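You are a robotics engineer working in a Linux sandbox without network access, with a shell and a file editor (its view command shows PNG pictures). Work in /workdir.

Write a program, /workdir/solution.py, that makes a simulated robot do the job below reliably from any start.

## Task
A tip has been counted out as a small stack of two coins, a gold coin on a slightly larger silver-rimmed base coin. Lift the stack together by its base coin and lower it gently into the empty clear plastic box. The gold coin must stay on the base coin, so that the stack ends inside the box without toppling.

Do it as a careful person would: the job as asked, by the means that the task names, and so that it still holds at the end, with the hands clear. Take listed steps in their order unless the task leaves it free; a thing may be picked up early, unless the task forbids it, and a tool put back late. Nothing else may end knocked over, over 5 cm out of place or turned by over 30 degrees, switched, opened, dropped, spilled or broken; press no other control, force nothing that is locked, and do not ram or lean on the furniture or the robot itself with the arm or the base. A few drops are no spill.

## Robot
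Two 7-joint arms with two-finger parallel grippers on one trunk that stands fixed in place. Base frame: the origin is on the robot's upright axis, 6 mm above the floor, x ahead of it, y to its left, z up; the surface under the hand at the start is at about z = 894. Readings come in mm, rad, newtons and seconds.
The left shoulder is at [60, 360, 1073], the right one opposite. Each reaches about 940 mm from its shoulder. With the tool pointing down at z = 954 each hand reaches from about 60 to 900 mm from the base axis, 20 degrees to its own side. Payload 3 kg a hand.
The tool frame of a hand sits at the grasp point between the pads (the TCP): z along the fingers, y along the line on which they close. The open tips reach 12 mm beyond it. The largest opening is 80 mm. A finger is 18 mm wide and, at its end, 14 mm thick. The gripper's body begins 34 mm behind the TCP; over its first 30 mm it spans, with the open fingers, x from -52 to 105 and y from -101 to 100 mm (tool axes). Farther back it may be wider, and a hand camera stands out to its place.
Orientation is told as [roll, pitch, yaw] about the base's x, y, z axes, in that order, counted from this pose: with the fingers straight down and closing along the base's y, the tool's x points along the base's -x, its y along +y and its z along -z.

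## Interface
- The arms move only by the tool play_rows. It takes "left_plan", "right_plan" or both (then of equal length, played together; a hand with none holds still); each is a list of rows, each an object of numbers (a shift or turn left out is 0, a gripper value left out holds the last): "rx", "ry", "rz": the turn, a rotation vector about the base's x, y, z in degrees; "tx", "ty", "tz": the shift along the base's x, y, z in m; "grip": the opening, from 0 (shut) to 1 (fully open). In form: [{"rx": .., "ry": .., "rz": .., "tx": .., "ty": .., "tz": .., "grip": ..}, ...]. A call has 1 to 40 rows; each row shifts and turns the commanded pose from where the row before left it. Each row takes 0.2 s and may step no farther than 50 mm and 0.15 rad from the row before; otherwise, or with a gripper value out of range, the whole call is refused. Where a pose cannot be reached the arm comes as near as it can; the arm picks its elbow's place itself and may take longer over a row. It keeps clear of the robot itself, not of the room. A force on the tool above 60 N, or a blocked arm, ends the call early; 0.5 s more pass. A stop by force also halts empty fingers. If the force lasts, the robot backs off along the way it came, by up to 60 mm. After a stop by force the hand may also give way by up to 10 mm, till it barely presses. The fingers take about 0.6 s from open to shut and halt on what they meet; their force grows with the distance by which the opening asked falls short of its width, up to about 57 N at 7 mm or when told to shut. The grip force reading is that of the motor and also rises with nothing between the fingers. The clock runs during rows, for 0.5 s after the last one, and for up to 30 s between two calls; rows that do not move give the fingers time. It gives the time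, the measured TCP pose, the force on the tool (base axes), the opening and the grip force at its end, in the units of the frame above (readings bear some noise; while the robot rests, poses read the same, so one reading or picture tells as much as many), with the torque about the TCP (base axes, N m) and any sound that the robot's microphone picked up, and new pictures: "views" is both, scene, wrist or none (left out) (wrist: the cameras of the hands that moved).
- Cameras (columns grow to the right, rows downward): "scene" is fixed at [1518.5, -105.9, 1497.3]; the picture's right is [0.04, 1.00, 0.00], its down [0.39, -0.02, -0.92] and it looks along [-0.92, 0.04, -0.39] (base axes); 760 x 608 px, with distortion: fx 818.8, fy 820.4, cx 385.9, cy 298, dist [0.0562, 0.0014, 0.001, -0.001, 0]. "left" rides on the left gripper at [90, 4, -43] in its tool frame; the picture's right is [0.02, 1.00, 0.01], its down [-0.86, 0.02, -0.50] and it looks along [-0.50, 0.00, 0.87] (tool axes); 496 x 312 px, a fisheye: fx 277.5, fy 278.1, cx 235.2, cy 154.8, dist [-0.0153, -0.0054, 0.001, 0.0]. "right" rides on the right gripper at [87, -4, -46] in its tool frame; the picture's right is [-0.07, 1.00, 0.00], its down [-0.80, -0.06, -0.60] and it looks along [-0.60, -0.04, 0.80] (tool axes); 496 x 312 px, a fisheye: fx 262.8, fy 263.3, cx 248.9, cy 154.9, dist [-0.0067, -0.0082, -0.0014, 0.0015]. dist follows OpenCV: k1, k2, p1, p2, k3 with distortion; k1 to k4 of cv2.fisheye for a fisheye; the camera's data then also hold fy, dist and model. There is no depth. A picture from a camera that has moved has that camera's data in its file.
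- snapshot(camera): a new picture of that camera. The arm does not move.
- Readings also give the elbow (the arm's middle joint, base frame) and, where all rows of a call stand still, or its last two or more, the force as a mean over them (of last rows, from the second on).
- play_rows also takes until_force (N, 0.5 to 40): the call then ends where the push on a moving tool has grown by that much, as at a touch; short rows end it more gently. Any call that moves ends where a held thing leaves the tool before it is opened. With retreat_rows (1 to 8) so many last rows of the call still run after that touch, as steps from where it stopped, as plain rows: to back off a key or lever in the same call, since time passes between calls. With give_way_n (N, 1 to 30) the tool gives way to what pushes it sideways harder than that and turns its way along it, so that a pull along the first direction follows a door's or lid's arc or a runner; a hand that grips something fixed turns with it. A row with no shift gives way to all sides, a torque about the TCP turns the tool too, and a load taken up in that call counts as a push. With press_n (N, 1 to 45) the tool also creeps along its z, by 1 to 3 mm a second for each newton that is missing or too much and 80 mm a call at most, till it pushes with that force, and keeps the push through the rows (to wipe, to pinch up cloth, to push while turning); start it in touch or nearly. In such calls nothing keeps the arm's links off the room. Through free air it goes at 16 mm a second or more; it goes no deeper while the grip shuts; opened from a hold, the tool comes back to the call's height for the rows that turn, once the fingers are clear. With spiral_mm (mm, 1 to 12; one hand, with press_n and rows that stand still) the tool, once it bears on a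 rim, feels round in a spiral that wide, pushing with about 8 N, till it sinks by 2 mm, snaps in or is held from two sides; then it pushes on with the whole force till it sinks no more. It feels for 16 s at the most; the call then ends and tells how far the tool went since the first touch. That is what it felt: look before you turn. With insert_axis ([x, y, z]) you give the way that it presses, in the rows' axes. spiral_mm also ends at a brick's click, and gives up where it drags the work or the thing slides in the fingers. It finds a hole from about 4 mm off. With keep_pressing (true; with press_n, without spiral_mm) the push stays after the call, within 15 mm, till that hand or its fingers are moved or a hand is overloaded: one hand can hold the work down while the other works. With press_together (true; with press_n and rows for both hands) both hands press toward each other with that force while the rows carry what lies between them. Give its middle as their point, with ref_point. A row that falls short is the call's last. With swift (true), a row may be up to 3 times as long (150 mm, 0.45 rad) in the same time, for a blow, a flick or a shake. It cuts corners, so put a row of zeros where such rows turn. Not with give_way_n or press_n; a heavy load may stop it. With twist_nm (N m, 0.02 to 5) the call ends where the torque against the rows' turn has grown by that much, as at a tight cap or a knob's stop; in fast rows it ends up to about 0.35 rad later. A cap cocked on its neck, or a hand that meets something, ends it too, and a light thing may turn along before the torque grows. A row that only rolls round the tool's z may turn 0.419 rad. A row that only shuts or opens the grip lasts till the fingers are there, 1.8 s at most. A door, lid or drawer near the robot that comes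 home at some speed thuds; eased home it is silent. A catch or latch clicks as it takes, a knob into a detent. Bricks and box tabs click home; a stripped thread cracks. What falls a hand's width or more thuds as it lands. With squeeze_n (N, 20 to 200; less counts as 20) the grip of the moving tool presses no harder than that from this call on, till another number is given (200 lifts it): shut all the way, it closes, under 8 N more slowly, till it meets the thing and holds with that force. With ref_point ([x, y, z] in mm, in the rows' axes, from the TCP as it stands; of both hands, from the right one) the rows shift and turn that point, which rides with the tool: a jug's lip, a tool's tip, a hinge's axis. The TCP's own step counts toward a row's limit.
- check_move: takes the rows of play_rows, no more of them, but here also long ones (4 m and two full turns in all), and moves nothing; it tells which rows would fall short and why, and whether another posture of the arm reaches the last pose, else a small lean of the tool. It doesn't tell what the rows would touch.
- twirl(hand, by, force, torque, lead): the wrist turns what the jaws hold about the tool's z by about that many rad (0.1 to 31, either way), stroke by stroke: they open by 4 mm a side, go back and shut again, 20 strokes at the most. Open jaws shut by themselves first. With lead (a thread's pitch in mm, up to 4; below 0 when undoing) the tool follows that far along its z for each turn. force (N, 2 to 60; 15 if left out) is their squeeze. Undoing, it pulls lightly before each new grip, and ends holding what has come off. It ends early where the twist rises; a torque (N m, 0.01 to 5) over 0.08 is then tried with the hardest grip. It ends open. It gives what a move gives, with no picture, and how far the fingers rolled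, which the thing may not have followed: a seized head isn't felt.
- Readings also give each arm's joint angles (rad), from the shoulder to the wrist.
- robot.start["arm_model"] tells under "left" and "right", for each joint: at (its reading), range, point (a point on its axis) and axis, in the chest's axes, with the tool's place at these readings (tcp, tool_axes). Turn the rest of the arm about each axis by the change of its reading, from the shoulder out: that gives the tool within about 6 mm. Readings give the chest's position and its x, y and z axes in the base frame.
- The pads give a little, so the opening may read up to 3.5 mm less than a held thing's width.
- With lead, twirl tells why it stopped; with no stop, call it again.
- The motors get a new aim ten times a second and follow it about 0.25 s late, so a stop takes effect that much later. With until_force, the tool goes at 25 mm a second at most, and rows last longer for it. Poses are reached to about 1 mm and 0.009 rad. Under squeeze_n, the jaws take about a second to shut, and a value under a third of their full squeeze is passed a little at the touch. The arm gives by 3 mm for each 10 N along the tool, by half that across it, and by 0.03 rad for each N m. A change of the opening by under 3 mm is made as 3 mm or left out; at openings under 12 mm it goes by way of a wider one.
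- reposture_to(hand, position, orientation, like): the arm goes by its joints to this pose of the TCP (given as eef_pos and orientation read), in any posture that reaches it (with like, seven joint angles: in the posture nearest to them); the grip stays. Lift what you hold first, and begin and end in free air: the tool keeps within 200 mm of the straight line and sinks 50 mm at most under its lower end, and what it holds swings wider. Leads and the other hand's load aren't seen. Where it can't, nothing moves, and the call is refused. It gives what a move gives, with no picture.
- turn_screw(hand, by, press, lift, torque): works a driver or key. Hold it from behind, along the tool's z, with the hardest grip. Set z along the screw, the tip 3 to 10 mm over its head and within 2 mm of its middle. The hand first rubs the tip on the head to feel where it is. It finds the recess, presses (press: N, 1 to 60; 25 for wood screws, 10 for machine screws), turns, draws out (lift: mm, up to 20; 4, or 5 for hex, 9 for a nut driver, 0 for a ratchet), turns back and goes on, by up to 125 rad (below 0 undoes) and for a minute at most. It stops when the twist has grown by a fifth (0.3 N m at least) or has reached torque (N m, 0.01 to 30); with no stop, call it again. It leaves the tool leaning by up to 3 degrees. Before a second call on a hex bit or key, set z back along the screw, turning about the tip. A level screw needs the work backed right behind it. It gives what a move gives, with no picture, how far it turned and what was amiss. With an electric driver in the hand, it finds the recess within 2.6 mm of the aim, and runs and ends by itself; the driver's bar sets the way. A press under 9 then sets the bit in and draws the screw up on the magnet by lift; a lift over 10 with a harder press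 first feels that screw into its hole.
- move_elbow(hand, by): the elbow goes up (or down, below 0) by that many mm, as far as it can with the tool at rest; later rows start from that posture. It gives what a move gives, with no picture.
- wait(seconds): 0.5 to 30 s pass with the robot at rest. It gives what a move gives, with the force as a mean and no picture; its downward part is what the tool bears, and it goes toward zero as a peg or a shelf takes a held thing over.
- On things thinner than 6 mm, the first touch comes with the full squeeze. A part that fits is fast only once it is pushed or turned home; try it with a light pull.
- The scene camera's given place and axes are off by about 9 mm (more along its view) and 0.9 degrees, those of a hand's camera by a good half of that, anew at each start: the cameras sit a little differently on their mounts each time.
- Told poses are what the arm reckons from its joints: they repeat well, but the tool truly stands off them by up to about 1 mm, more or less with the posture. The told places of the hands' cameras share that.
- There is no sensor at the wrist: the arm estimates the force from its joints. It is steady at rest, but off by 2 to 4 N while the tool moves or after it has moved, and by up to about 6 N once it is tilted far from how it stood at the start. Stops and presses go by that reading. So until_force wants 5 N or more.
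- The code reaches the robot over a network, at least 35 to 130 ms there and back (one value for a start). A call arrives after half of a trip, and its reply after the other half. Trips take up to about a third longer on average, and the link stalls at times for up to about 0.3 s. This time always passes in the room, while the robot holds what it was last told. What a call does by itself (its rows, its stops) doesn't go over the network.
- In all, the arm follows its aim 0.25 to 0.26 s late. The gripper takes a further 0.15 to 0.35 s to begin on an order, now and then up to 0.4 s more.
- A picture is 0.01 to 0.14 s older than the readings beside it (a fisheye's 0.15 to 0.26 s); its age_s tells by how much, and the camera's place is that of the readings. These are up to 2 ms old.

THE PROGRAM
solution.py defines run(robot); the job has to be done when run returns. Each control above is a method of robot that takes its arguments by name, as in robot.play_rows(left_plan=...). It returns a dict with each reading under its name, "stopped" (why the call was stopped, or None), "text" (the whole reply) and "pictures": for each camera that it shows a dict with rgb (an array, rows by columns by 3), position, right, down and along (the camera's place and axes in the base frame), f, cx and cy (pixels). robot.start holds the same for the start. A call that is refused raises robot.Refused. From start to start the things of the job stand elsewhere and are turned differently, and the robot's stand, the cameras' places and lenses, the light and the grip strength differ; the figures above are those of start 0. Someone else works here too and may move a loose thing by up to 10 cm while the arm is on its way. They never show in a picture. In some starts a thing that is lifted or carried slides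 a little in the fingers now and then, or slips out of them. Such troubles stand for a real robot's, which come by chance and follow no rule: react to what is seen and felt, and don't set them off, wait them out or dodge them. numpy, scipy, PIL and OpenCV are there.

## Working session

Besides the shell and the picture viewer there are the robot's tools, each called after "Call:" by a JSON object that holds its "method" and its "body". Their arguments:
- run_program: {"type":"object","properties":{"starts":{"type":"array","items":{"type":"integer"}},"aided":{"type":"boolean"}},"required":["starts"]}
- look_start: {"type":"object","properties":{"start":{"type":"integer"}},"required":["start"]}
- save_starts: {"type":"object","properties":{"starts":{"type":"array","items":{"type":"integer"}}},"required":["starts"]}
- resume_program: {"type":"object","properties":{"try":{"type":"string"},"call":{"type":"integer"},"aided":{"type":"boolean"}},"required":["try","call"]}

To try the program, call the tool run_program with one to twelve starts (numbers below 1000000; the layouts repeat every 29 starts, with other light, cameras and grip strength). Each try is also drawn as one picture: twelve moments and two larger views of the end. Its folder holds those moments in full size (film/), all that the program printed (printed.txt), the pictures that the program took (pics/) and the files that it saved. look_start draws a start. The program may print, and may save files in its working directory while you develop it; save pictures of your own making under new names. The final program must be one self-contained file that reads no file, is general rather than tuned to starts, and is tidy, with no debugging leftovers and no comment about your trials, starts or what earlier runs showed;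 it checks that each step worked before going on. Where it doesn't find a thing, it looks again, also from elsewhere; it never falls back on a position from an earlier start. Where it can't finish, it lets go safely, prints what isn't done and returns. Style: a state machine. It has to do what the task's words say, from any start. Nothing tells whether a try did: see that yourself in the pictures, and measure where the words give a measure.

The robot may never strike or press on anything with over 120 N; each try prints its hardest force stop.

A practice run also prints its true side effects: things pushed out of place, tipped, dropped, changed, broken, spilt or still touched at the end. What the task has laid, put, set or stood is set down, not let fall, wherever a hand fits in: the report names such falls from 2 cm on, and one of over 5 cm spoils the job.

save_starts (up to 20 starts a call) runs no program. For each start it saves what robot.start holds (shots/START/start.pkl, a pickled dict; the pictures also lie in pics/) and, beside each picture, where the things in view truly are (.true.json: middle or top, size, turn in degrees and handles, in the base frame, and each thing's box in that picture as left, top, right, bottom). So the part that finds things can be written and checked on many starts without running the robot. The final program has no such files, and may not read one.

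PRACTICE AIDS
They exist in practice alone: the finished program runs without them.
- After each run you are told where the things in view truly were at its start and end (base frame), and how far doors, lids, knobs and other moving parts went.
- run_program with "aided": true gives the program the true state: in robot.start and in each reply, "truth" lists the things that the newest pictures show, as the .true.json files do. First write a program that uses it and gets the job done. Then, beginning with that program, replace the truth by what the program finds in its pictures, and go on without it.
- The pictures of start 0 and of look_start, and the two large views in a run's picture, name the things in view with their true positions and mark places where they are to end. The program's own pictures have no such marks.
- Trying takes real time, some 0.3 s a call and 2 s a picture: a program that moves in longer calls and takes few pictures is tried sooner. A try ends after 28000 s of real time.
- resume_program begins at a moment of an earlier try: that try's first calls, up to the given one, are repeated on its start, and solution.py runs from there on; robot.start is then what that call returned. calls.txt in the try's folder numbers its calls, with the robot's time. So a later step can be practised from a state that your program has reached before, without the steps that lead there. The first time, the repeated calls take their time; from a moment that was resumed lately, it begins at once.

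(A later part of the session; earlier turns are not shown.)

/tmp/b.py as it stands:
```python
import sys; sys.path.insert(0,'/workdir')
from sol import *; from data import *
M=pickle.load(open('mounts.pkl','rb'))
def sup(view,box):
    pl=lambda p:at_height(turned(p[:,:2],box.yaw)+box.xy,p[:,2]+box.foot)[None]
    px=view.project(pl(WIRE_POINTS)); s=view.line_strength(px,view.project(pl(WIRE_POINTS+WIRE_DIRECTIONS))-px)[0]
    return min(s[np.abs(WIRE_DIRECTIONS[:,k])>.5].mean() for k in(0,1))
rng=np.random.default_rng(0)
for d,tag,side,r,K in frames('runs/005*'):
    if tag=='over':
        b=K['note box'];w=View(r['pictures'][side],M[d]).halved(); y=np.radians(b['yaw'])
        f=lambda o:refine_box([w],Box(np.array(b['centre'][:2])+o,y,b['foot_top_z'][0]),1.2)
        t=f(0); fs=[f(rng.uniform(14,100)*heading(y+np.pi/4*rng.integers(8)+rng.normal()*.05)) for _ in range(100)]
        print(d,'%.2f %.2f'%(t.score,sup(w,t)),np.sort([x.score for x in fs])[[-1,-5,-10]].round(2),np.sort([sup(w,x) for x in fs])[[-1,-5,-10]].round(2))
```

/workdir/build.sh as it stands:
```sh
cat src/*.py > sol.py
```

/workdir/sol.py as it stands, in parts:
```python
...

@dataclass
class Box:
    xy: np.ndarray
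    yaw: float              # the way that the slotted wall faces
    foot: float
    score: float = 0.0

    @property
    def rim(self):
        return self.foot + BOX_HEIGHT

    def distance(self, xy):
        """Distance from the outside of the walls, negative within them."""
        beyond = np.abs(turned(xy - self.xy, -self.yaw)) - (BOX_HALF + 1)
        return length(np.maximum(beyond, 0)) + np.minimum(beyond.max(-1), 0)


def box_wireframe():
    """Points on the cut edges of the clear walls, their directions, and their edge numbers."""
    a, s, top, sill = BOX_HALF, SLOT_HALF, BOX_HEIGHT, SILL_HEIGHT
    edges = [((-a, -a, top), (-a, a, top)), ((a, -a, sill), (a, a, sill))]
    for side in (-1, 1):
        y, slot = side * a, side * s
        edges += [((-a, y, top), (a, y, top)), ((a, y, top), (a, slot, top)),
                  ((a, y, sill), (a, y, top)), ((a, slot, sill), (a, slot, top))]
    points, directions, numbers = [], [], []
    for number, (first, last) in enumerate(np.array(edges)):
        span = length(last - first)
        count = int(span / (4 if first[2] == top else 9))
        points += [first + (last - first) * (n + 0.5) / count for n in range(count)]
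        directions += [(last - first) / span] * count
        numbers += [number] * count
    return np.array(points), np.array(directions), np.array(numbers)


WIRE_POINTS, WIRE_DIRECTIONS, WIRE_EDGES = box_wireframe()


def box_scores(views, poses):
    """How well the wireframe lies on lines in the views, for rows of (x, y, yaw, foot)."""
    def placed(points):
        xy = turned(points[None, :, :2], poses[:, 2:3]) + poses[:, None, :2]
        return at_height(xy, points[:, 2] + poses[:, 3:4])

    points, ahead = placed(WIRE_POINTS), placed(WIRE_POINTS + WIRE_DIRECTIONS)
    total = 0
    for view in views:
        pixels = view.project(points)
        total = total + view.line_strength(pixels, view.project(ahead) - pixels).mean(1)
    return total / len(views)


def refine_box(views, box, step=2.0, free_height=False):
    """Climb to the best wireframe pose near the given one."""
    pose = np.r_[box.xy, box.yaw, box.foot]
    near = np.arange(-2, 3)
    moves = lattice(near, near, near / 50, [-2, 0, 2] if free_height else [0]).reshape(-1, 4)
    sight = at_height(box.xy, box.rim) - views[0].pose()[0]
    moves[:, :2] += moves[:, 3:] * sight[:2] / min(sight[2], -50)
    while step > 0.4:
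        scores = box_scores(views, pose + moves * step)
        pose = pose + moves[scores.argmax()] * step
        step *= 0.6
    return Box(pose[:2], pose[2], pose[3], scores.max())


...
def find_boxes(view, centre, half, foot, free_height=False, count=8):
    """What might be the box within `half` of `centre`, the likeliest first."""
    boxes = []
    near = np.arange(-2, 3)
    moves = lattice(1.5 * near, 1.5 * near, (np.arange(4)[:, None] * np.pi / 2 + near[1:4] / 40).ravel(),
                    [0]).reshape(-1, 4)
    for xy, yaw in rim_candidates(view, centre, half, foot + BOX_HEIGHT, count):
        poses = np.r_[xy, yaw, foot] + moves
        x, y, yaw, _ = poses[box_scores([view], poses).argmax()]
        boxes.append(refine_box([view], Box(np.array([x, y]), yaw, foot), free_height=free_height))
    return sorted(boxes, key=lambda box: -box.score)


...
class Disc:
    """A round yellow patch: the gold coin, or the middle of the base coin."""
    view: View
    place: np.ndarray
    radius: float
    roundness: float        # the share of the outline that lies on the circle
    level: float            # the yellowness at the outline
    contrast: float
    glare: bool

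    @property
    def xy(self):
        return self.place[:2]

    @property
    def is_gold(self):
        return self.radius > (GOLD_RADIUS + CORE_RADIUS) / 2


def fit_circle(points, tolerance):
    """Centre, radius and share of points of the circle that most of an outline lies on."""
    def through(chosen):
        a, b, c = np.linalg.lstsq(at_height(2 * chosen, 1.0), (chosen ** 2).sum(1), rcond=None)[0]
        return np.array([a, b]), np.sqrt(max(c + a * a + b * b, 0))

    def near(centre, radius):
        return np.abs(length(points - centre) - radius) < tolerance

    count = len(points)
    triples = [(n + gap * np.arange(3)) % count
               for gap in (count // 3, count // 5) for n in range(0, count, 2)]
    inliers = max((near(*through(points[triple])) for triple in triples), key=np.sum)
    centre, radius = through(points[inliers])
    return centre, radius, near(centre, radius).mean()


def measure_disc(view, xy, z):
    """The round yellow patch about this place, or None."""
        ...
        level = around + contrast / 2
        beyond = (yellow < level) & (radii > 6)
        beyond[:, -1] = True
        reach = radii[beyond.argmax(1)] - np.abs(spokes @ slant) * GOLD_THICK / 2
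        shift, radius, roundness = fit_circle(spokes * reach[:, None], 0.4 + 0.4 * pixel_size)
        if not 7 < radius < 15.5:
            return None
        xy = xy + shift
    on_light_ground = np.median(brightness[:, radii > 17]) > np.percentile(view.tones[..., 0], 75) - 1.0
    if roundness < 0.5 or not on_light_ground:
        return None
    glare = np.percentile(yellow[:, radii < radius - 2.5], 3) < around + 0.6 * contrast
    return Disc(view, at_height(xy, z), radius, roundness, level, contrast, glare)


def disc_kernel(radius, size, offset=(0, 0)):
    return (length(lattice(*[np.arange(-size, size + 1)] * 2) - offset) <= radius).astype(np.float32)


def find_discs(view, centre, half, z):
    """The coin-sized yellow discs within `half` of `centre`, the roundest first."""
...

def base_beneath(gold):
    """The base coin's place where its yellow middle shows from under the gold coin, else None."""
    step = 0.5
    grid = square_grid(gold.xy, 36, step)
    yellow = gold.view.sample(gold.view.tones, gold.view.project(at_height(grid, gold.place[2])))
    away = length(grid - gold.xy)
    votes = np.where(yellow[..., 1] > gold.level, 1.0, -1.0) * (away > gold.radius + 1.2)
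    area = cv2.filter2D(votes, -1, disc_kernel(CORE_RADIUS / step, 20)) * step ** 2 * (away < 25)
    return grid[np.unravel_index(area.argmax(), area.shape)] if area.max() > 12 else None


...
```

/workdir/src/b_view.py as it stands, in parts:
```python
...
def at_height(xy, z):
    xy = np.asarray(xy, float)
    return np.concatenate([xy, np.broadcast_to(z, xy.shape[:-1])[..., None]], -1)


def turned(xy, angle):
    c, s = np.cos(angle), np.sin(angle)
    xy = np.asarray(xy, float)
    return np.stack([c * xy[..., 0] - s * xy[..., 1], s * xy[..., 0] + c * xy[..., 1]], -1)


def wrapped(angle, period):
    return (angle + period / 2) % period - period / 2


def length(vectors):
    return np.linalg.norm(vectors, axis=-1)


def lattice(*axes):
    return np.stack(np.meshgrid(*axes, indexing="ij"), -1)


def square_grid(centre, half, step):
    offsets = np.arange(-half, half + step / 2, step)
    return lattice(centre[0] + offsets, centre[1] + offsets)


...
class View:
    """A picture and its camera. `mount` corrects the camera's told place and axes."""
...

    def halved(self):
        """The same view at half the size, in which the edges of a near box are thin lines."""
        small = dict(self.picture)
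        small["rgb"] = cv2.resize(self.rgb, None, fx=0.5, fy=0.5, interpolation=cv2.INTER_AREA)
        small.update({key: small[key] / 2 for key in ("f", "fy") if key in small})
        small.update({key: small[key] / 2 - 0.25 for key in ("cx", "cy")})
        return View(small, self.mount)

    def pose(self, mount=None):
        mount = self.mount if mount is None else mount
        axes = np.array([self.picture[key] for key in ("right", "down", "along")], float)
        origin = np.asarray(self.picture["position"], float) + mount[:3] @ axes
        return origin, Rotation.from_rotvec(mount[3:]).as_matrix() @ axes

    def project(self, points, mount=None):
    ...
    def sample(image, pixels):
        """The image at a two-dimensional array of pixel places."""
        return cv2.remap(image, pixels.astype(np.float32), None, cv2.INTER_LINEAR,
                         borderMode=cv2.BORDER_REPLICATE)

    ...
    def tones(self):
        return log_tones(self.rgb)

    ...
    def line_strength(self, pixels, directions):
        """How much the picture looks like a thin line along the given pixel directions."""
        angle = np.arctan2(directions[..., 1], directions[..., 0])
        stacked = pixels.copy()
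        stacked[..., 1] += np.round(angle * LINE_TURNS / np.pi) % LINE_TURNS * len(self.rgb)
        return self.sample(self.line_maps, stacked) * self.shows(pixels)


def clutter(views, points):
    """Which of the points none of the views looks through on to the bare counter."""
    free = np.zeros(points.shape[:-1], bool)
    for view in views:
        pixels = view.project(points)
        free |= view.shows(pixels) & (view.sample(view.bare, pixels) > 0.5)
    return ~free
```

```bash
cd /workdir && sed -i 's/.halved()//' /tmp/b.py && python /tmp/b.py && python - <<'E'
p='src/b_view.py'; s=open(p).read()
a=s.index('    def halved(self):'); b=s.index('    def pose(self')
s=s[:a]+s[b:]
open(p,'w').write(s)
E
cat > src/a_head.py <<'E'
"""Lift a stack of two coins by its base coin and lower it into the clear box.

The hand camera finds the coins and the box; its mount is calibrated on the coins on the way.
The fingertips feel for the surface under the stack, so that they close on the base coin.
They then go into the box along its diagonal until the hand meets the rim, and open there.

Lengths are in mm and angles in rad, in the robot's base frame.
"""
from collections import Counter, deque
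from dataclasses import dataclass
from enum import Enum, auto
from functools import cached_property

import cv2
import numpy as np
from scipy import ndimage
from scipy.optimize import least_squares
from scipy.spatial.transform import Rotation

# The things of the job.
GOLD_RADIUS, GOLD_THICK = 12.1, 2.4
BASE_RADIUS, BASE_THICK = 12.9, 2.2
CORE_RADIUS = 9.2                   # the yellow middle of the base coin
STACK_TOP = 10.0                    # of the stack on its pad, over the counter
BOX_HALF, BOX_HEIGHT, BOX_WALL = 45.0, 88.0, 2.0
SLOT_HALF, SILL_HEIGHT = 20.0, 12.0
ROUGH_COUNTER_Z = 900.0             # until it has been measured

# The robot.
SHOULDERS = {"left": np.array([60.0, 360.0, 1073.0]), "right": np.array([60.0, -360.0, 1073.0])}
TIP = 12.0                          # the fingertips, under the TCP
PALM = 34.0                         # the hand's body, over the TCP
BODY_PARTS = (((0, 0), (32, 104)), ((0, 0), (52, 18)), ((-70, 0), (55, 30)))  # middles, half sizes
FINGER_CORNERS = np.array([[10, 41], [10, -41], [-10, 41], [-10, -41]])
PAD_GIVE = 1.4                      # by which the opening reads under a held coin's width
SQUEEZE = 20.0

# Heights of the TCP over the counter.
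SURVEY_HEIGHT = 230.0
TRAVEL_HEIGHT = 135.0
CARRY_HEIGHT = BOX_HEIGHT + TIP + 12.0
E
python - <<'E'
p='/workdir/src/c_box.py'; s=open(p).read()
s=s.replace("- (BOX_HALF + 1)","- (BOX_HALF + BOX_WALL / 2)")
s=s.replace('''    """Points on the cut edges of the clear walls, their directions, and their edge numbers."""''','''    """Points on the cut edges of the clear walls, and the edges' directions there."""''')
s=s.replace('''    points, directions, numbers = [], [], []
    for number, (first, last) in enumerate(np.array(edges)):''','''    points, directions = [], []
    for first, last in np.array(edges):''')
s=s.replace('''        numbers += [number] * count
    return np.array(points), np.array(directions), np.array(numbers)''','''    return np.array(points), np.array(directions)''')
s=s.replace('WIRE_POINTS, WIRE_DIRECTIONS, WIRE_EDGES =','WIRE_POINTS, WIRE_DIRECTIONS =')
a=s.index('def box_scores'); b=s.index('def refine_box')
s=s[:a]+'''def wire_strengths(view, poses):
    """How well each wireframe point lies on a line in the view, for rows of (x, y, yaw, foot)."""
    def pixels(points):
        xy = turned(points[None, :, :2], poses[:, 2:3]) + poses[:, None, :2]
        return view.project(at_height(xy, points[:, 2] + poses[:, 3:4]))

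    here = pixels(WIRE_POINTS)
    return view.line_strength(here, pixels(WIRE_POINTS + WIRE_DIRECTIONS) - here)


def box_scores(views, poses):
    return np.mean([wire_strengths(view, poses).mean(1) for view in views], 0)


def shows_box(view, box):
    """Whether the view has lines where this box has its edges, both lengthwise and crosswise."""
    strengths = wire_strengths(view, box.pose[None])[0]
    weaker = min(strengths[np.abs(WIRE_DIRECTIONS[:, axis]) > 0.5].mean() for axis in (0, 1))
    return strengths.mean() > 0.2 and weaker > 0.1


'''+s[b:]
s=s.replace('''    def distance(self, xy):''','''    @property
    def pose(self):
        return np.r_[self.xy, self.yaw, self.foot]

    def distance(self, xy):''').replace("pose = np.r_[box.xy, box.yaw, box.foot]","pose = box.pose")
s=s.replace('''    moves = lattice(1.5 * near, 1.5 * near, (np.arange(4)[:, None] * np.pi / 2 + near[1:4] / 40).ravel(),
                    [0]).reshape(-1, 4)''','''    turns = np.add.outer(np.arange(4) * np.pi / 2, [-0.025, 0, 0.025]).ravel()
    moves = lattice(1.5 * near, 1.5 * near, turns, [0]).reshape(-1, 4)''')
open(p,'w').write(s)

p='/workdir/src/d_coin.py'; s=open(p).read()
s=s.replace('''    place: np.ndarray
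    radius: float
''','''    place: np.ndarray
    pixel: np.ndarray
    radius: float
''').replace('''    contrast: float
    glare''','''    glare''')
a=s.index('    @property\n    def is_gold'); b=s.index('def fit_circle')
s=s[:a].rstrip()+'''


@dataclass
class Coin:
    """A coin's top, as worked out from several sightings."""
    place: np.ndarray
    sightings: list

    @property
    def xy(self):
        return self.place[:2]

    def outlines(self):
        """The sightings measured anew, at the coin's place and with the corrected camera."""
        discs = [measure_disc(disc.view, self.xy, self.place[2]) for disc in self.sightings]
        return [disc for disc in discs if disc]

    def has_radius(self, radius):
        radii = [disc.radius for disc in self.outlines()]
        return bool(radii) and -1.9 < np.median(radii) - radius < 1.0

    def base_offset(self):
        """From this gold coin to the base coin, if that shows under or beside it; else None."""
        offsets = [core_offset(disc) for disc in self.outlines()]
        shown = [offset for offset in offsets if offset is not None]
        return np.median(shown, 0) if 2 * len(shown) > len(offsets) else None


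'''+s[b:]
s=s.replace("    return Disc(view, at_height(xy, z), radius, roundness, level, contrast, glare)","    place = at_height(xy, z)\n    return Disc(view, place, view.project(place), radius, roundness, level, glare)")
s=s.replace('''    on_light_ground = np.median(brightness[:, radii > 17]) > np.percentile(view.tones[..., 0], 75) - 1.0
    if roundness < 0.5 or not on_light_ground:''','''    shade = np.percentile(view.tones[..., 0], 75) - np.median(brightness[:, radii > 17])
    if roundness < 0.5 or shade > 1.0:''')
a=s.index('def base_beneath')
s=s[:a]+'''def core_offset(gold):
    """From the gold disc to a base coin's yellow middle that shows near it, or None."""
    step = 0.5
    offsets = square_grid((0, 0), 56, step)
    pixels = gold.view.project(gold.place + at_height(offsets, 0.0))
    yellow = gold.view.sample(gold.view.tones, pixels)[..., 1]
    votes = np.where(yellow > gold.level, 1.0, -1.0) * (length(offsets) > gold.radius + 1.5)
    area = cv2.filter2D(votes, -1, disc_kernel(CORE_RADIUS / step, 20)) * step ** 2
    area *= length(offsets) < 45
    return offsets[np.unravel_index(area.argmax(), area.shape)] if area.max() > 12 else None


def triangulate(discs, z, z_spread, mount, mount_spread):
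    """The coin's place, the camera's mount error and the worst misfit among the sightings."""
    sizes = [length(d.place - d.view.pose()[0]) / d.view.picture["f"] for d in discs]

    def misfits(guess):
        return np.array([(disc.view.project(guess[:3], guess[3:]) - disc.pixel) * size
                         for disc, size in zip(discs, sizes)])

    def residuals(guess):
        priors = np.r_[(guess[2] - z) / z_spread, (guess[3:] - mount) / mount_spread]
        return np.r_[misfits(guess).ravel() / 0.4, priors]

    fit = least_squares(residuals, np.r_[discs[-1].place, mount], x_scale="jac").x
    return fit[:3], fit[3:], length(misfits(fit)).max()
'''
open(p,'w').write(s)
E
cat > src/e_plan.py <<'E'


# ---------------------------------------------------- choosing the hand's turn

YAWS = np.radians(np.arange(-100, 101, 2.0))


def body_gap(points, xy, yaw):
    """The level distance of points from the body of a hand that stands at xy."""
    local = turned(points - xy, -yaw)
    return np.min([length(np.maximum(np.abs(local - middle) - half, 0))
                   for middle, half in BODY_PARTS], 0)


def crowding(views, xy, z):
    """For each of YAWS, the area (cm^2) of what may stand in the body's way at this height."""
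    step = 5.0
    grid = square_grid(xy, 140, step)
    taken = grid[clutter(views, at_height(grid, z))]
    overlap = [np.clip(1 - body_gap(taken, xy, yaw) / 10, 0, 1).sum() for yaw in YAWS]
    return np.array(overlap) * (step / 10) ** 2


def box_gaps(box, xy):
    """For each of YAWS, the gap between the box and the body of a hand beside it."""
    walls = box.xy + turned(square_grid((0, 0), BOX_HALF + BOX_WALL / 2, 4), box.yaw)
    return np.array([body_gap(walls, xy, yaw).min() for yaw in YAWS])


def finger_gaps(box, xy):
    """For each of YAWS, the gap between the box's walls and the fingers inside it."""
    corners = xy + turned(FINGER_CORNERS, YAWS[:, None])
    return -box.distance(corners).max(1) - BOX_WALL
E
cat > src/f_hand.py <<'E'


# --------------------------------------------------------------------- the arms

class Slipped(Exception):
    """A coin has left the fingers."""


class Blocked(Exception):
    """The hand did not get where it was sent."""


class Load(Enum):
    NOTHING = auto()
    GOLD = auto()
    STACK = auto()


class Hand:
    """One arm, with its tool pointing straight down, and its camera."""

    MOUNT_SPREAD = np.array([6, 6, 6, 0.012, 0.012, 0.012])

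    def __init__(self, robot, side):
        self.robot, self.side, self.reply = robot, side, robot.start
        self.shoulder = SHOULDERS[side]
        self.load = Load.NOTHING
        self.mount = np.zeros(6)        # shared by all views of this camera
        self.calibrated = False

    def reading(self, name):
        return np.array(self.reply[f"{self.side}_{name}"], float)

    @property
    def xy(self):
        return self.reading("eef_pos")[:2]

    @property
    def z(self):
        return self.reading("eef_pos")[2]

    @property
    def yaw(self):
        return self.reading("orientation")[2]

    def spare_reach(self, xy, z):
        """How much farther than this place the arm reaches."""
        arm, wrist_out, wrist_up = 706, 88, 210
        reach = np.sqrt(arm ** 2 - (z + wrist_up - self.shoulder[2]) ** 2) + wrist_out
        return reach - length(xy - self.shoulder[:2])

    def within_reach(self, xy, z):
        outward = (xy - self.shoulder[:2]) / length(xy - self.shoulder[:2])
        return xy + outward * min(self.spare_reach(xy, z) - 15, 0)

    def felt_load(self):
        """What the opening says is between the shut fingers."""
        radius = (self.reading("grip_width") + PAD_GIVE) / 2
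        if self.reading("grip_force") < 5 or not GOLD_RADIUS - 1 < radius < BASE_RADIUS + 1:
            return Load.NOTHING
        return Load.STACK if radius > (GOLD_RADIUS + BASE_RADIUS) / 2 else Load.GOLD

    def play(self, rows, **options):
        for first in range(0, len(rows), 40):
            plan = {f"{self.side}_plan": rows[first:first + 40]}
            self.reply = self.robot.play_rows(**plan, **options)
            if self.load not in (Load.NOTHING, self.felt_load()):
                self.load = self.felt_load()
                raise Slipped
            if self.reply["stopped"]:
                return

    def rows_to(self, xy, z, yaw, step):
        """A straight move, with a soft start and end unless it creeps anyway."""
        shift = at_height(xy, z) - self.reading("eef_pos")
        now = Rotation.from_euler("xyz", self.reading("orientation"))
        turn = (Rotation.from_euler("z", yaw) * now.inv()).as_rotvec()
        count = int(max(length(shift) / step, length(turn) / 0.14)) + 1
        ramp = [0.2, 0.6] if step > 5 else []
        shares = np.array(ramp + [1.0] * (count - bool(ramp)) + ramp[::-1])
        whole = np.r_[shift / 1000, np.degrees(turn)]
        return [dict(zip(("tx", "ty", "tz", "rx", "ry", "rz"), (whole * share).tolist()))
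                for share in shares / shares.sum()]

    def move(self, xy, z, yaw, step=None):
        step = step or (40 if self.load is Load.NOTHING else 12)
        self.play(self.rows_to(xy, z, yaw, step))
        if length(at_height(xy, z) - self.reading("eef_pos")) > 6:
            raise Blocked

    def rise_to(self, z):
        if self.z < z - 3:
            self.move(self.xy, z, self.yaw, step=12)

    def feel_down(self, xy, z, step):
        """Go down towards z; True if the hand met something on the way."""
        self.play(self.rows_to(xy, z, self.yaw, step), until_force=5 if step < 2 else 6)
        return bool(self.reply["stopped"])

    def sink_to(self, xy, z):
        """Go down through what should be free air. A real obstacle stops a second try too."""
        if self.feel_down(xy, z, 5) and self.feel_down(xy, z, 2):
            raise Blocked

    def look(self):
        self.play([{"tx": 0.0}] * 2, views="wrist")
        return View(self.reply["pictures"][self.side], self.mount)

    def shut(self):
        self.play([{"grip": 0.0}] + [{"tx": 0.0}] * 2, squeeze_n=SQUEEZE)
        self.load = self.felt_load()

    def open(self, width):
        self.load = Load.NOTHING
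        self.play([{"grip": width / 80}] + [{"tx": 0.0}] * 2)

    def park(self):
        place = self.shoulder + (320, self.shoulder[1] / 3, 180)
        self.move(place[:2], place[2], 0.0)

    def locate(self, sightings, z, z_spread=8.0):
        """The coin that these sightings agree on, or None. Corrects the camera's mount."""
        prior = self.mount if self.calibrated else np.zeros(6)
        spread = self.MOUNT_SPREAD * (0.03 if self.calibrated else 1)
        place, mount, misfit = triangulate(sightings, z, z_spread, prior, spread)
        if misfit > 1.5 or abs(place[2] - z) > 25 or length(mount / self.MOUNT_SPREAD) > 5:
            return None
        self.mount[:] = mount
        return Coin(place, sightings)
E
cat > src/g_job.py <<'E'


# ------------------------------------------------------------ the state machine

class State(Enum):
    SURVEY = auto()
    DECIDE = auto()
    FIND_GOLD = auto()
    FIND_BASE = auto()
    FIND_BOX = auto()
    APPROACH = auto()
    GRIP = auto()
    CARRY = auto()
    LOWER = auto()
    RELEASE = auto()
    RESTACK = auto()
    HAND_OVER = auto()
    AFTER_SLIP = auto()
    AFTER_BLOCK = auto()
    FINISH = auto()
    GIVE_UP = auto()
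    END = auto()


class Job:
    """Each state is the method of its name, which returns the next state."""

    MAX_VISITS = 12
    SEARCH_SPOTS = [np.array([x, y], float) for x in (680, 540) for y in (0, 220, -220)]
    COIN_LOOKS = ((0.7, 190), (-0.7, 135), (0.8, 135), (0.0, 135), (1.3, 150), (-1.3, 150),
                  (0.35, 170), (-0.35, 170))        # the hand's turn and height

    def __init__(self, robot):
        self.robot = robot
        self.hands = [Hand(robot, side) for side in SHOULDERS]
        self.hand = None
        self.counter = ROUGH_COUNTER_Z
        self.views = deque(maxlen=10)       # the latest views from above
        self.gold = self.base = self.box = None
        self.coin_hints, self.box_hints = [], []
        self.pick_up = None                 # the hand's place and turn at its last grip
        self.failed_yaws = []
        self.shaken = False                 # the coins may lie off each other's centre
        self.cross_yaw = None               # the turn for the second of two centring grips
        self.gold_alone = False             # the last grip found no base coin under the gold one
        self.box_rechecked = False
        self.aim = None
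        self.problem = "the stack is not in the box"

    def run(self):
        state, visits = State.SURVEY, Counter()
        while state is not State.END and visits[State.GIVE_UP] < 2:
            if visits[state] >= self.MAX_VISITS and state is not State.DECIDE:
                state = self.fail(f"{state.name} keeps failing")
            visits[state] += 1
            try:
                state = getattr(self, state.name.lower())()
            except Slipped:
                state = State.AFTER_SLIP
            except (Blocked, self.robot.Refused):
                state = State.AFTER_BLOCK
            if visits[State.GIVE_UP] and state is not State.END:
                state = State.GIVE_UP
        print(f"Not done: {self.problem}." if self.problem else "Done: the stack is in the box.")

    # States

    def survey(self):
        """Guess from the first pictures where things are, and take the hand that reaches them."""
        pictures = self.robot.start["pictures"]
        self.views.extend(View(pictures[hand.side], hand.mount) for hand in self.hands)
        views = [*self.views, View(pictures["scene"])]
        ahead, half = np.array([600.0, 0.0]), 330
        discs = [[(disc.xy, disc.roundness ** 4)
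                  for disc in find_discs(view, ahead, half, self.counter + STACK_TOP)]
                 for view in views]
        boxes = [[(box.xy, box.score ** 3)
                  for box in find_boxes(view, ahead, half, self.counter, free_height=True)]
                 for view in views]
        self.coin_hints, self.box_hints = self.best_agreed(discs), self.best_agreed(boxes)
        self.take_hand(self.best_hand(self.coin_hints + self.box_hints or [ahead]))
        return State.DECIDE

    def decide(self):
        load = self.hand.load
        if load is Load.NOTHING and not self.gold:
            return State.FIND_GOLD
        if load is Load.GOLD and not self.base:
            return State.FIND_BASE
        if not self.box:
            return State.FIND_BOX
        if load is Load.STACK:
            return State.CARRY if self.spare_reach(self.hand, self.box.xy) > 0 else State.HAND_OVER
        if load is Load.GOLD:
            return State.CARRY if self.box.distance(self.base.xy) < 0 else State.RESTACK
        if self.box.distance(self.gold.xy) < 0:
            return State.FINISH
        for places in ([self.gold.xy, self.box.xy], [self.gold.xy]):
            if self.spare_reach(self.hand, places) > 0:
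                return State.APPROACH
            if self.spare_reach(self.best_hand(places), places) > 0:
                self.take_hand(self.best_hand(places))
                return self.look_again(self.gold.xy)
        return self.fail("the coins are out of reach")

    def find_gold(self):
        self.gold, self.box = self.search_coin(GOLD_RADIUS), None
        if not self.gold:
            return self.fail("the gold coin is nowhere to be seen")
        if self.pick_up is None:
            self.counter = self.gold.place[2] - STACK_TOP
        return State.DECIDE

    def find_base(self):
        self.base, self.box = self.search_coin(CORE_RADIUS), None
        return State.DECIDE if self.base else self.fail("the base coin is nowhere to be seen")

    def find_box(self):
        """Take for the box only what shows as one from two sides."""
        for spot in self.box_hints + self.SEARCH_SPOTS:
            first = self.look_from(spot, 200, -0.4)
            guesses = find_boxes(first, spot, 180, self.counter, free_height=True)
            for guess in [guess for guess in guesses if shows_box(first, guess)][:2]:
                views = [self.look_from(guess.xy, 170, 0.4), first]
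                options = find_boxes(views[0], guess.xy, 120, guess.foot)[:2] + [guess]
                box = max((refine_box(views, option, free_height=True) for option in options),
                          key=lambda option: option.score)
                if box.score > 0.3 and all(shows_box(view, box) for view in views):
                    self.box, self.box_hints, self.counter = box, [box.xy], box.foot
                    return State.DECIDE
        return self.fail("the box is nowhere to be seen")

    def approach(self):
        """Bring the open fingers down round the gold coin, checking that it is still there."""
        hand, offset = self.hand, self.gold.base_offset()
        shift, wanted_yaw = np.zeros(2), self.cross_yaw
        if offset is not None:
            wanted_yaw = np.arctan2(offset[1], offset[0])
            self.gold_alone = length(offset) > BASE_RADIUS
            if not self.gold_alone:
                shift, wanted_yaw, self.shaken = offset / 2, wanted_yaw + np.pi / 2, True
        yaw = self.yaw_beside_box(self.gold.xy + shift, wanted_yaw)
        if yaw is None:
            return self.fail("the coins lie too near the box for the hand")
        self.failed_yaws.append(yaw)
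        self.travel(self.gold.xy + shift, TRAVEL_HEIGHT, yaw)
        hand.open(40 + 2 * length(shift))
        for height in (None, 65, 26):
            if height:
                hand.sink_to(self.gold.xy + shift, self.gold.place[2] + height)
            disc = measure_disc(hand.look(), self.gold.xy, self.gold.place[2])
            if disc and length(disc.xy - self.gold.xy) > 6:
                return self.look_again(self.gold.xy)
            if disc and not disc.glare and disc.roundness > 0.8:
                self.gold = hand.locate(self.gold.sightings + [disc], self.gold.place[2]) or self.gold
        if not disc:
            return self.look_again(self.gold.xy)
        self.aim = self.gold.xy + shift
        return State.GRIP

    def grip(self):
        """Close the fingers with their tips on the surface, and tell by the width what they hold."""
        hand = self.hand
        surface = self.gold.place[2] - GOLD_THICK - BASE_THICK
        if not hand.feel_down(self.aim, surface + TIP - 14, 1):
            return self.look_again(self.aim)
        self.pick_up = (hand.xy, hand.z, hand.yaw)
        hand.shut()
        load, gold_expected = hand.load, self.gold_alone
        self.gold_alone = load is Load.GOLD
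        if load is Load.STACK and not hand.calibrated:
            error = self.pick_up[1] - TIP - surface
            hand.calibrated = bool(hand.locate(self.gold.sightings, self.gold.place[2] + error, 0.3))
            self.counter = self.box.foot = self.box.foot + error
        if load is not Load.NOTHING:
            self.failed_yaws, self.cross_yaw = [], None
        if load is Load.STACK and self.shaken:
            self.shaken, self.cross_yaw = False, hand.yaw + np.pi / 2
        elif load is Load.STACK or (load is Load.GOLD and gold_expected):
            self.coin_hints, self.gold, self.base = [hand.xy], None, None
            self.box_rechecked = False
            hand.rise_to(self.counter + CARRY_HEIGHT)
            return State.DECIDE
        hand.open(40)
        return self.look_again(hand.xy)

    def carry(self):
        """Take the load over the box, and check that the box still stands there."""
        hand, box = self.hand, self.box
        aim, yaw = self.way_into_box()
        hand.rise_to(self.counter + CARRY_HEIGHT)
        hand.move(aim, self.counter + CARRY_HEIGHT, yaw)
        view = hand.look()
        seen = refine_box([view], box, step=1.2)
        if shows_box(view, seen) and length(seen.xy - box.xy) < 5:
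            self.box = seen
        elif not self.box_rechecked:
            self.box, self.box_rechecked = None, True
            return State.DECIDE
        self.aim = self.way_into_box()[0]
        return State.LOWER

    def lower(self):
        """Go down into the box until the hand's body meets the rim."""
        hand, deepest = self.hand, self.box.rim - PALM
        hand.sink_to(self.aim, self.box.rim + TIP)
        hand.sink_to(self.aim, deepest + 8)
        if not hand.feel_down(self.aim, deepest - 10, 1):
            raise Blocked
        return State.RELEASE

    def release(self):
        self.hand.open(30)
        return self.look_again(self.hand.xy)

    def restack(self):
        """Lay the gold coin back on the base coin."""
        yaw = self.yaw_beside_box(self.base.xy)
        if yaw is None or self.spare_reach(self.hand, self.base.xy) < 0:
            return self.fail("the hand can't get at the base coin")
        self.set_down(self.base.xy, self.base.place[2] + TIP, yaw)
        self.shaken, self.gold_alone = True, False
        return self.look_again(self.hand.xy)

    def hand_over(self):
        """Set the stack down on the bare counter where the other hand reaches it."""
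        grid = square_grid((560, 0), 150, 5)
        bare = ndimage.distance_transform_edt(
            ~clutter(self.views, at_height(grid, self.counter)), sampling=5)
        reach = [hand.spare_reach(grid, self.counter + TRAVEL_HEIGHT) for hand in self.hands]
        from_pick_up = length(grid - self.pick_up[0])
        off_pad_edge = np.maximum(40 - from_pick_up, from_pick_up - 105)
        room = np.min([bare - 40, self.box.distance(grid) - 70, off_pad_edge, *reach], 0)
        xy = grid[np.unravel_index(room.argmax(), room.shape)]
        yaw = self.yaw_beside_box(xy)
        if room.max() < 0 or yaw is None or self.best_hand([self.box.xy]) is self.hand:
            return self.fail("the box is out of reach")
        self.set_down(xy, self.pick_up[1], yaw)
        return self.look_again(xy)

    def after_slip(self):
        self.shaken, self.gold_alone = True, False
        return self.look_again(self.hand.xy, self.pick_up[0])

    def after_block(self):
        self.box = None
        return self.look_again(*self.coin_hints)

    def finish(self):
        offset = self.gold.base_offset()
        stacked = offset is None or length(offset) < BASE_RADIUS
        self.problem = None if stacked else "the gold coin has slid off the base coin in the box"
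        self.withdraw()
        return State.END

    def give_up(self):
        """Put back whatever the hand holds, and take the hand away."""
        if self.hand.load is not Load.NOTHING:
            self.set_down(*self.pick_up)
        self.withdraw()
        return State.END

    # Steps that the states share

    def fail(self, why):
        self.problem = f"the stack is not in the box, as {why}"
        return State.GIVE_UP

    def look_again(self, *places):
        self.coin_hints, self.gold, self.base = list(places), None, None
        return State.DECIDE

    def spare_reach(self, hand, places):
        return np.min(hand.spare_reach(np.array(places), self.counter + TRAVEL_HEIGHT))

    def best_hand(self, places):
        return max(self.hands, key=lambda hand: self.spare_reach(hand, places))

    def near_enough(self, xy):
        return self.spare_reach(self.best_hand(xy), xy) > -40

    def best_agreed(self, finds):
        """From each view's (place, weight) pairs, a list of the place that they back the most."""
        def backing(xy):
            return sum(max((weight / (1 + (length(xy - other) / 50) ** 2) for other, weight in found),
                           default=0) for found in finds)

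        places = [xy for found in finds for xy, _ in found if self.near_enough(xy)]
        return sorted(places, key=backing)[-1:]

    def take_hand(self, hand):
        if self.hand:
            self.withdraw()
        self.hand = hand
        next(other for other in self.hands if other is not hand).park()

    def travel(self, xy, height, yaw):
        self.hand.rise_to(self.counter + TRAVEL_HEIGHT - 10)
        self.hand.move(xy, self.counter + height, yaw)

    def withdraw(self):
        xy = self.hand.within_reach(self.hand.xy, self.counter + SURVEY_HEIGHT)
        self.travel(xy, SURVEY_HEIGHT, 0.0)

    def look_from(self, xy, height, yaw):
        self.travel(self.hand.within_reach(xy, self.counter + height), height, yaw)
        self.views.append(self.hand.look())
        return self.views[-1]

    def search_coin(self, radius):
        """Look from one place after another for the coin with a yellow disc of this radius."""
        hinted = [(spot, yaw) for yaw in (0.0, 0.9) for spot in self.coin_hints]
        for spot, yaw in hinted + [(spot, -0.3) for spot in self.SEARCH_SPOTS]:
            view = self.look_from(spot, SURVEY_HEIGHT, yaw)
            discs = [disc for disc in find_discs(view, spot, 220, self.counter + STACK_TOP - 2)
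                     if -3 < disc.radius - radius < 1.5 and self.near_enough(disc.xy)]
            discs.sort(key=lambda disc: length(disc.xy - spot) / 400 - disc.roundness)
            for disc in discs[:2]:
                coin = self.examine(disc)
                if coin and coin.has_radius(radius):
                    self.coin_hints = [coin.xy]
                    return coin
        return None

    def examine(self, first):
        """Look at a disc from several sides: the coin that it is, or None."""
        needed = 3 if self.hand.calibrated else 4
        sightings, place, misses = [] if first.glare else [first], first.place, 0
        for yaw, height in self.COIN_LOOKS:
            view = self.look_from(place[:2], height, yaw)
            discs = find_discs(view, place[:2], 12 if self.hand.calibrated else 35, place[2])
            disc = min(discs, key=lambda disc: length(disc.place - place), default=None)
            if disc is None or disc.glare:
                misses += 1
                if misses > len(sightings) + 1:
                    return None
                continue
            sightings.append(disc)
            coin = self.hand.locate(sightings, first.place[2])
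            if coin is None or len(sightings) == needed:
                return coin
            place = coin.place
        return None

    def yaw_beside_box(self, xy, wanted_yaw=None):
        """The turn at which the hand best gets down to the counter here, or None."""
        gaps = box_gaps(self.box, xy)
        cost = np.abs(YAWS) + np.maximum(20 - gaps, 0) / 2 + 1000 * (gaps < 4)
        for height, weight in ((TIP + PALM, 0.5), (80, 0.1)):
            cost += weight * crowding(self.views, xy, self.counter + height)
        for yaw in self.failed_yaws:
            cost += 3 * np.cos(YAWS - yaw) ** 2
        if wanted_yaw is not None:
            cost += 6 * np.abs(wrapped(YAWS - wanted_yaw, np.pi))
        return YAWS[cost.argmin()] if cost.min() < 1000 else None

    def way_into_box(self):
        """The place and turn for the fingers: at the box's middle, or over a base coin in it."""
        box = self.box
        wanted = self.base.xy if self.hand.load is Load.GOLD else box.xy
        for aim in np.linspace(wanted, box.xy, 20):
            gaps = finger_gaps(box, aim)
            if gaps.max() > 2:
                break
        cost = np.abs(YAWS) - 4 * gaps + 0.1 * crowding(self.views, aim, box.rim - 10)
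        return aim, YAWS[cost.argmin()]

    def set_down(self, xy, z, yaw):
        """Lower the load until it rests, with the TCP at about z, and let go of it."""
        self.travel(xy, TRAVEL_HEIGHT - 10, yaw)
        self.hand.sink_to(xy, z + 12)
        if not self.hand.feel_down(xy, z - 14, 1):
            raise Blocked
        self.hand.open(36)


def run(robot):
    Job(robot).run()
E
cat > harness.py <<'E'


# ---- development harness (not part of the final program)
import pickle, traceback, time
def _wrap(job, log):
    for st in State:
        n = st.name.lower()
        if hasattr(job, n):
            def mk(f, n):
                def g():
                    log.append(('state', n, None))
                    try: return f()
                    finally:
                        h = job.hand
                        log.append(('after', n, dict(gold=job.gold and job.gold.place.copy(), base=job.base and job.base.place.copy(), box=job.box and (job.box.pose, job.box.score), counter=job.counter, side=h and h.side, mount=h and h.mount.copy(), pos=h and h.reading('eef_pos'), yaw=h and h.yaw, w=h and h.reading('grip_width'), t=h and h.reply['t'], hints=(list(job.coin_hints), list(job.box_hints)))))
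                return g
            setattr(job, n, mk(getattr(job, n), n))
class _Robot:
    def __init__(s, r, log): s.r, s.log, s.start, s.Refused = r, log, r.start, r.Refused
    def play_rows(s, **k):
        try: r = s.r.play_rows(**k)
        except s.Refused as e: print('REFUSED', e); raise
        s.log.append(('call', k, r)); return r
def run(robot):
    log = [('start', None, robot.start)]
    job = Job(_Robot(robot, log))
    if 'inject' in globals(): inject(job, log)
    _wrap(job, log)
    try: job.run()
    finally:
        pickle.dump(log, open('log.pkl', 'wb'))
        ab = dict(survey='S', decide='', find_gold='g', find_base='e', find_box='b', approach='A', grip='G', carry='C', lower='L', release='R', finish='F')
        print(''.join(ab.get(n, '[%s]' % n) for k, n, _ in log if k == 'state'))
E
cat > dev.sh <<'E'
sh build.sh; cat sol.py harness.py $1 > solution.py; python -c "import solution"
E
sh dev.sh; wc -l sol.py
```

```text
runs/005_start0 0.46 0.36 [0.17 0.12 0.1 ] [ 0.1   0.01 -0.01]
runs/005_start1 0.41 0.34 [0.13 0.11 0.09] [ 0.   -0.   -0.01]
runs/005_start12 0.44 0.32 [0.16 0.12 0.11] [ 0.1   0.01 -0.  ]
runs/005_start13 0.27 0.21 [0.11 0.09 0.06] [ 0.01  0.01 -0.  ]
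runs/005_start14 0.23 0.15 [0.1  0.07 0.04] [ 0.02 -0.   -0.01]
runs/005_start17 0.33 0.20 [0.17 0.11 0.09] [0.07 0.01 0.  ]
runs/005_start25 0.27 0.26 [0.11 0.1  0.07] [ 0.14  0.03 -0.  ]
runs/005_start4 0.37 0.20 [0.2  0.15 0.13] [ 0.14  0.   -0.  ]
runs/005_start5 0.40 0.35 [0.18 0.13 0.11] [0.18 0.06 0.01]
runs/005_start7 0.33 0.30 [0.17 0.11 0.09] [0.09 0.06 0.02]
runs/005_start8 0.46 0.47 [0.16 0.14 0.12] [ 0.07 -0.   -0.01]
runs/005_start9 0.40 0.28 [0.17 0.11 0.06] [0.1  0.06 0.01]
990 sol.py
```

Call:
{"method": "run_program", "body": {"starts": [0,1,5]}}

```text
start 0: the program ran to its end; ended at 92 s after 41 calls; force stops 0; side effects: none; picture: runs/009_start0/film.png
truly, at the start (base frame, mm): two euro coin middle [656.0, 89.0, 901.0], turned -93.0 degrees; note box middle [584.0, -182.0, 938.0], turned -24.0 degrees; fifty cent coin middle [656.0, 89.0, 903.0], turned -93.0 degrees; receipt pad middle [656.0, 89.0, 897.0], turned -93.0 degrees; pay out key middle [820.0, 107.0, 927.0], slid to -0.0 (shut 0.0, open 2.0); plus key middle [782.0, -230.0, 913.0], slid to -0.0 (shut 0.0, open 2.0); ok key middle [817.0, 55.0, 927.0], slid to -0.0 (shut 0.0, open 2.0); equals key middle [784.0, -202.0, 913.0], slid to -0.0 (shut 0.0, open 2.0); ten euro banknote middle [799.0, -318.0, 899.0], its own corners [[735.0, -350.0, 898.0], [862.0, -353.0, 898.0], [864.0, -286.0, 898.0], [737.0, -283.0, 898.0]], 100% lying open; comma key middle [786.0, -174.0, 913.0], slid to -0.0 (shut 0.0, open 2.0); minus key middle [808.0, -232.0, 913.0], slid to -0.0 (shut 0.0, open 2.0); plus five key middle [857.0, 104.0, 927.0], slid to -0.0 (shut 0.0, open 2.0); three key middle [810.0, -204.0, 913.0], slid to -0.0 (shut 0.0, open 2.0); zero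 key middle [788.0, -147.0, 913.0], slid to -0.0 (shut 0.0, open 2.0); plus ten key middle [855.0, 53.0, 927.0], slid to -0.0 (shut 0.0, open 2.0); player card middle [793.0, -60.0, 942.0], turned -93.0 degrees
truly, at the end (base frame, mm): two euro coin middle [583.0, -183.0, 898.0], turned -71.0 degrees; note box middle [584.0, -182.0, 938.0], turned -24.0 degrees; fifty cent coin middle [586.0, -184.0, 900.0], turned -71.0 degrees; equals key middle [784.0, -202.0, 913.0], slid to -0.0 (shut 0.0, open 2.0); comma key middle [786.0, -174.0, 913.0], slid to -0.0 (shut 0.0, open 2.0); plus key middle [782.0, -230.0, 913.0], slid to -0.0 (shut 0.0, open 2.0); zero key middle [788.0, -147.0, 913.0], slid to -0.0 (shut 0.0, open 2.0); player card middle [793.0, -60.0, 942.0], turned -93.0 degrees; three key middle [810.0, -204.0, 913.0], slid to -0.0 (shut 0.0, open 2.0); two key middle [812.0, -176.0, 913.0], slid to -0.0 (shut 0.0, open 2.0); minus key middle [808.0, -232.0, 913.0], slid to -0.0 (shut 0.0, open 2.0); one key middle [814.0, -148.0, 913.0], slid to -0.0 (shut 0.0, open 2.0); player card middle [829.0, -62.0, 942.0], turned -93.0 degrees; six key middle [836.0, -206.0, 913.0], slid to -0.0 (shut 0.0, open 2.0); five key middle [838.0, -178.0, 913.0], slid to -0.0 (shut 0.0, open 2.0); times key middle [834.0, -234.0, 913.0], slid to -0.0 (shut 0.0, open 2.0)
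truly, parts that move: pay out key slides from 0 (shut) to 2 (open) mm: -0 at the start, -0 to -0 on the way, -0 at the end; plus key slides from 0 (shut) to 2 (open) mm: -0 at the start, -0 to -0 on the way, -0 at the end; ok key slides from 0 (shut) to 2 (open) mm: -0 at the start, -0 to -0 on the way, -0 at the end; equals key slides from 0 (shut) to 2 (open) mm: -0 at the start, -0 to -0 on the way, -0 at the end; comma key slides from 0 (shut) to 2 (open) mm: -0 at the start, -0 to -0 on the way, -0 at the end; minus key slides from 0 (shut) to 2 (open) mm: -0 at the start, -0 to -0 on the way, -0 at the end; plus five key slides from 0 (shut) to 2 (open) mm: -0 at the start, -0 to -0 on the way, -0 at the end; three key slides from 0 (shut) to 2 (open) mm: -0 at the start, -0 to -0 on the way, -0 at the end
Done: the stack is in the box.
SgbAGCLRgbF

start 1: the program ran to its end; ended at 99 s after 41 calls; force stops 0; side effects: tub coin was dropped, not set down; picture: runs/009_start1/film.png
truly, at the start (base frame, mm): two euro coin middle [650.0, 129.0, 908.0], turned -83.0 degrees; note box middle [645.0, -56.0, 945.0], turned 114.0 degrees; plus key middle [798.0, -170.0, 920.0], slid to -0.0 (shut 0.0, open 2.0); equals key middle [799.0, -142.0, 920.0], slid to -0.0 (shut 0.0, open 2.0); minus key middle [824.0, -170.0, 920.0], slid to -0.0 (shut 0.0, open 2.0); fifty cent coin middle [650.0, 129.0, 910.0], turned -83.0 degrees; comma key middle [799.0, -114.0, 920.0], slid to -0.0 (shut 0.0, open 2.0); three key middle [825.0, -142.0, 920.0], slid to -0.0 (shut 0.0, open 2.0); receipt pad middle [650.0, 129.0, 904.0], turned -83.0 degrees
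truly, at the end (base frame, mm): 
truly, parts that move: plus key slides from 0 (shut) to 2 (open) mm: -0 at the start, -0 to -0 on the way, -0 at the end; equals key slides from 0 (shut) to 2 (open) mm: -0 at the start, -0 to -0 on the way, -0 at the end; minus key slides from 0 (shut) to 2 (open) mm: -0 at the start, -0 to -0 on the way, -0 at the end; comma key slides from 0 (shut) to 2 (open) mm: -0 at the start, -0 to -0 on the way, -0 at the end; three key slides from 0 (shut) to 2 (open) mm: -0 at the start, -0 to -0 on the way, -0 at the end; ok key slides from 0 (shut) to 2 (open) mm: -0 at the start, -0 to -0 on the way, -0 at the end; pay out key slides from 0 (shut) to 2 (open) mm: -0 at the start, -0 to -0 on the way, -0 at the end; plus ten key slides from 0 (shut) to 2 (open) mm: -0 at the start, -0 to -0 on the way, -0 at the end
Not done: the stack is not in the box, as the hand can't get at the base coin.
SgbAGC[after_slip]eb[restack][give_up]

start 5: the program ran to its end; ended at 87 s after 41 calls; force stops 0; side effects: none; picture: runs/009_start5/film.png
truly, at the start (base frame, mm): two euro coin middle [669.0, 120.0, 911.0], turned -86.0 degrees; note box middle [662.0, -38.0, 948.0], turned 3.0 degrees; plus key middle [782.0, -183.0, 924.0], slid to -0.0 (shut 0.0, open 2.0); equals key middle [780.0, -155.0, 924.0], slid to -0.0 (shut 0.0, open 2.0); comma key middle [778.0, -127.0, 924.0], slid to -0.0 (shut 0.0, open 2.0)
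truly, at the end (base frame, mm): note box middle [663.0, -38.0, 948.0], turned 3.0 degrees; fifty cent coin middle [663.0, -39.0, 911.0], turned -80.0 degrees; player card middle [823.0, -12.0, 952.0], turned -86.0 degrees; zero key middle [776.0, -99.0, 924.0], slid to -0.0 (shut 0.0, open 2.0); comma key middle [778.0, -127.0, 924.0], slid to -0.0 (shut 0.0, open 2.0); one key middle [802.0, -97.0, 924.0], slid to -0.0 (shut 0.0, open 2.0); equals key middle [780.0, -155.0, 924.0], slid to -0.0 (shut 0.0, open 2.0); two key middle [804.0, -125.0, 924.0], slid to -0.0 (shut 0.0, open 2.0); player card middle [859.0, -10.0, 952.0], turned -86.0 degrees; four key middle [828.0, -95.0, 924.0], slid to -0.0 (shut 0.0, open 2.0); three key middle [806.0, -153.0, 924.0], slid to -0.0 (shut 0.0, open 2.0); receipt pad middle [673.0, 123.0, 907.0], turned -86.0 degrees; plus key middle [782.0, -183.0, 924.0], slid to -0.0 (shut 0.0, open 2.0); five key middle [830.0, -123.0, 924.0], slid to -0.0 (shut 0.0, open 2.0); seven key middle [854.0, -94.0, 924.0], slid to -0.0 (shut 0.0, open 2.0); six key middle [832.0, -151.0, 924.0], slid to -0.0 (shut 0.0, open 2.0)
truly, parts that move: plus key slides from 0 (shut) to 2 (open) mm: -0 at the start, -0 to -0 on the way, -0 at the end; equals key slides from 0 (shut) to 2 (open) mm: -0 at the start, -0 to -0 on the way, -0 at the end; comma key slides from 0 (shut) to 2 (open) mm: -0 at the start, -0 to -0 on the way, -0 at the end; ok key slides from 0 (shut) to 2 (open) mm: -0 at the start, -0 to -0 on the way, -0 at the end; pay out key slides from 0 (shut) to 2 (open) mm: -0 at the start, -0 to -0 on the way, -0 at the end; plus ten key slides from 0 (shut) to 2 (open) mm: -0 at the start, -0 to -0 on the way, -0 at the end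; plus five key slides from 0 (shut) to 2 (open) mm: -0 at the start, -0 to -0 on the way, -0 at the end; zero key slides from 0 (shut) to 2 (open) mm: -0 at the start, -0 to -0 on the way, -0 at the end
Done: the stack is in the box.
SgbAGCLRgbF
```

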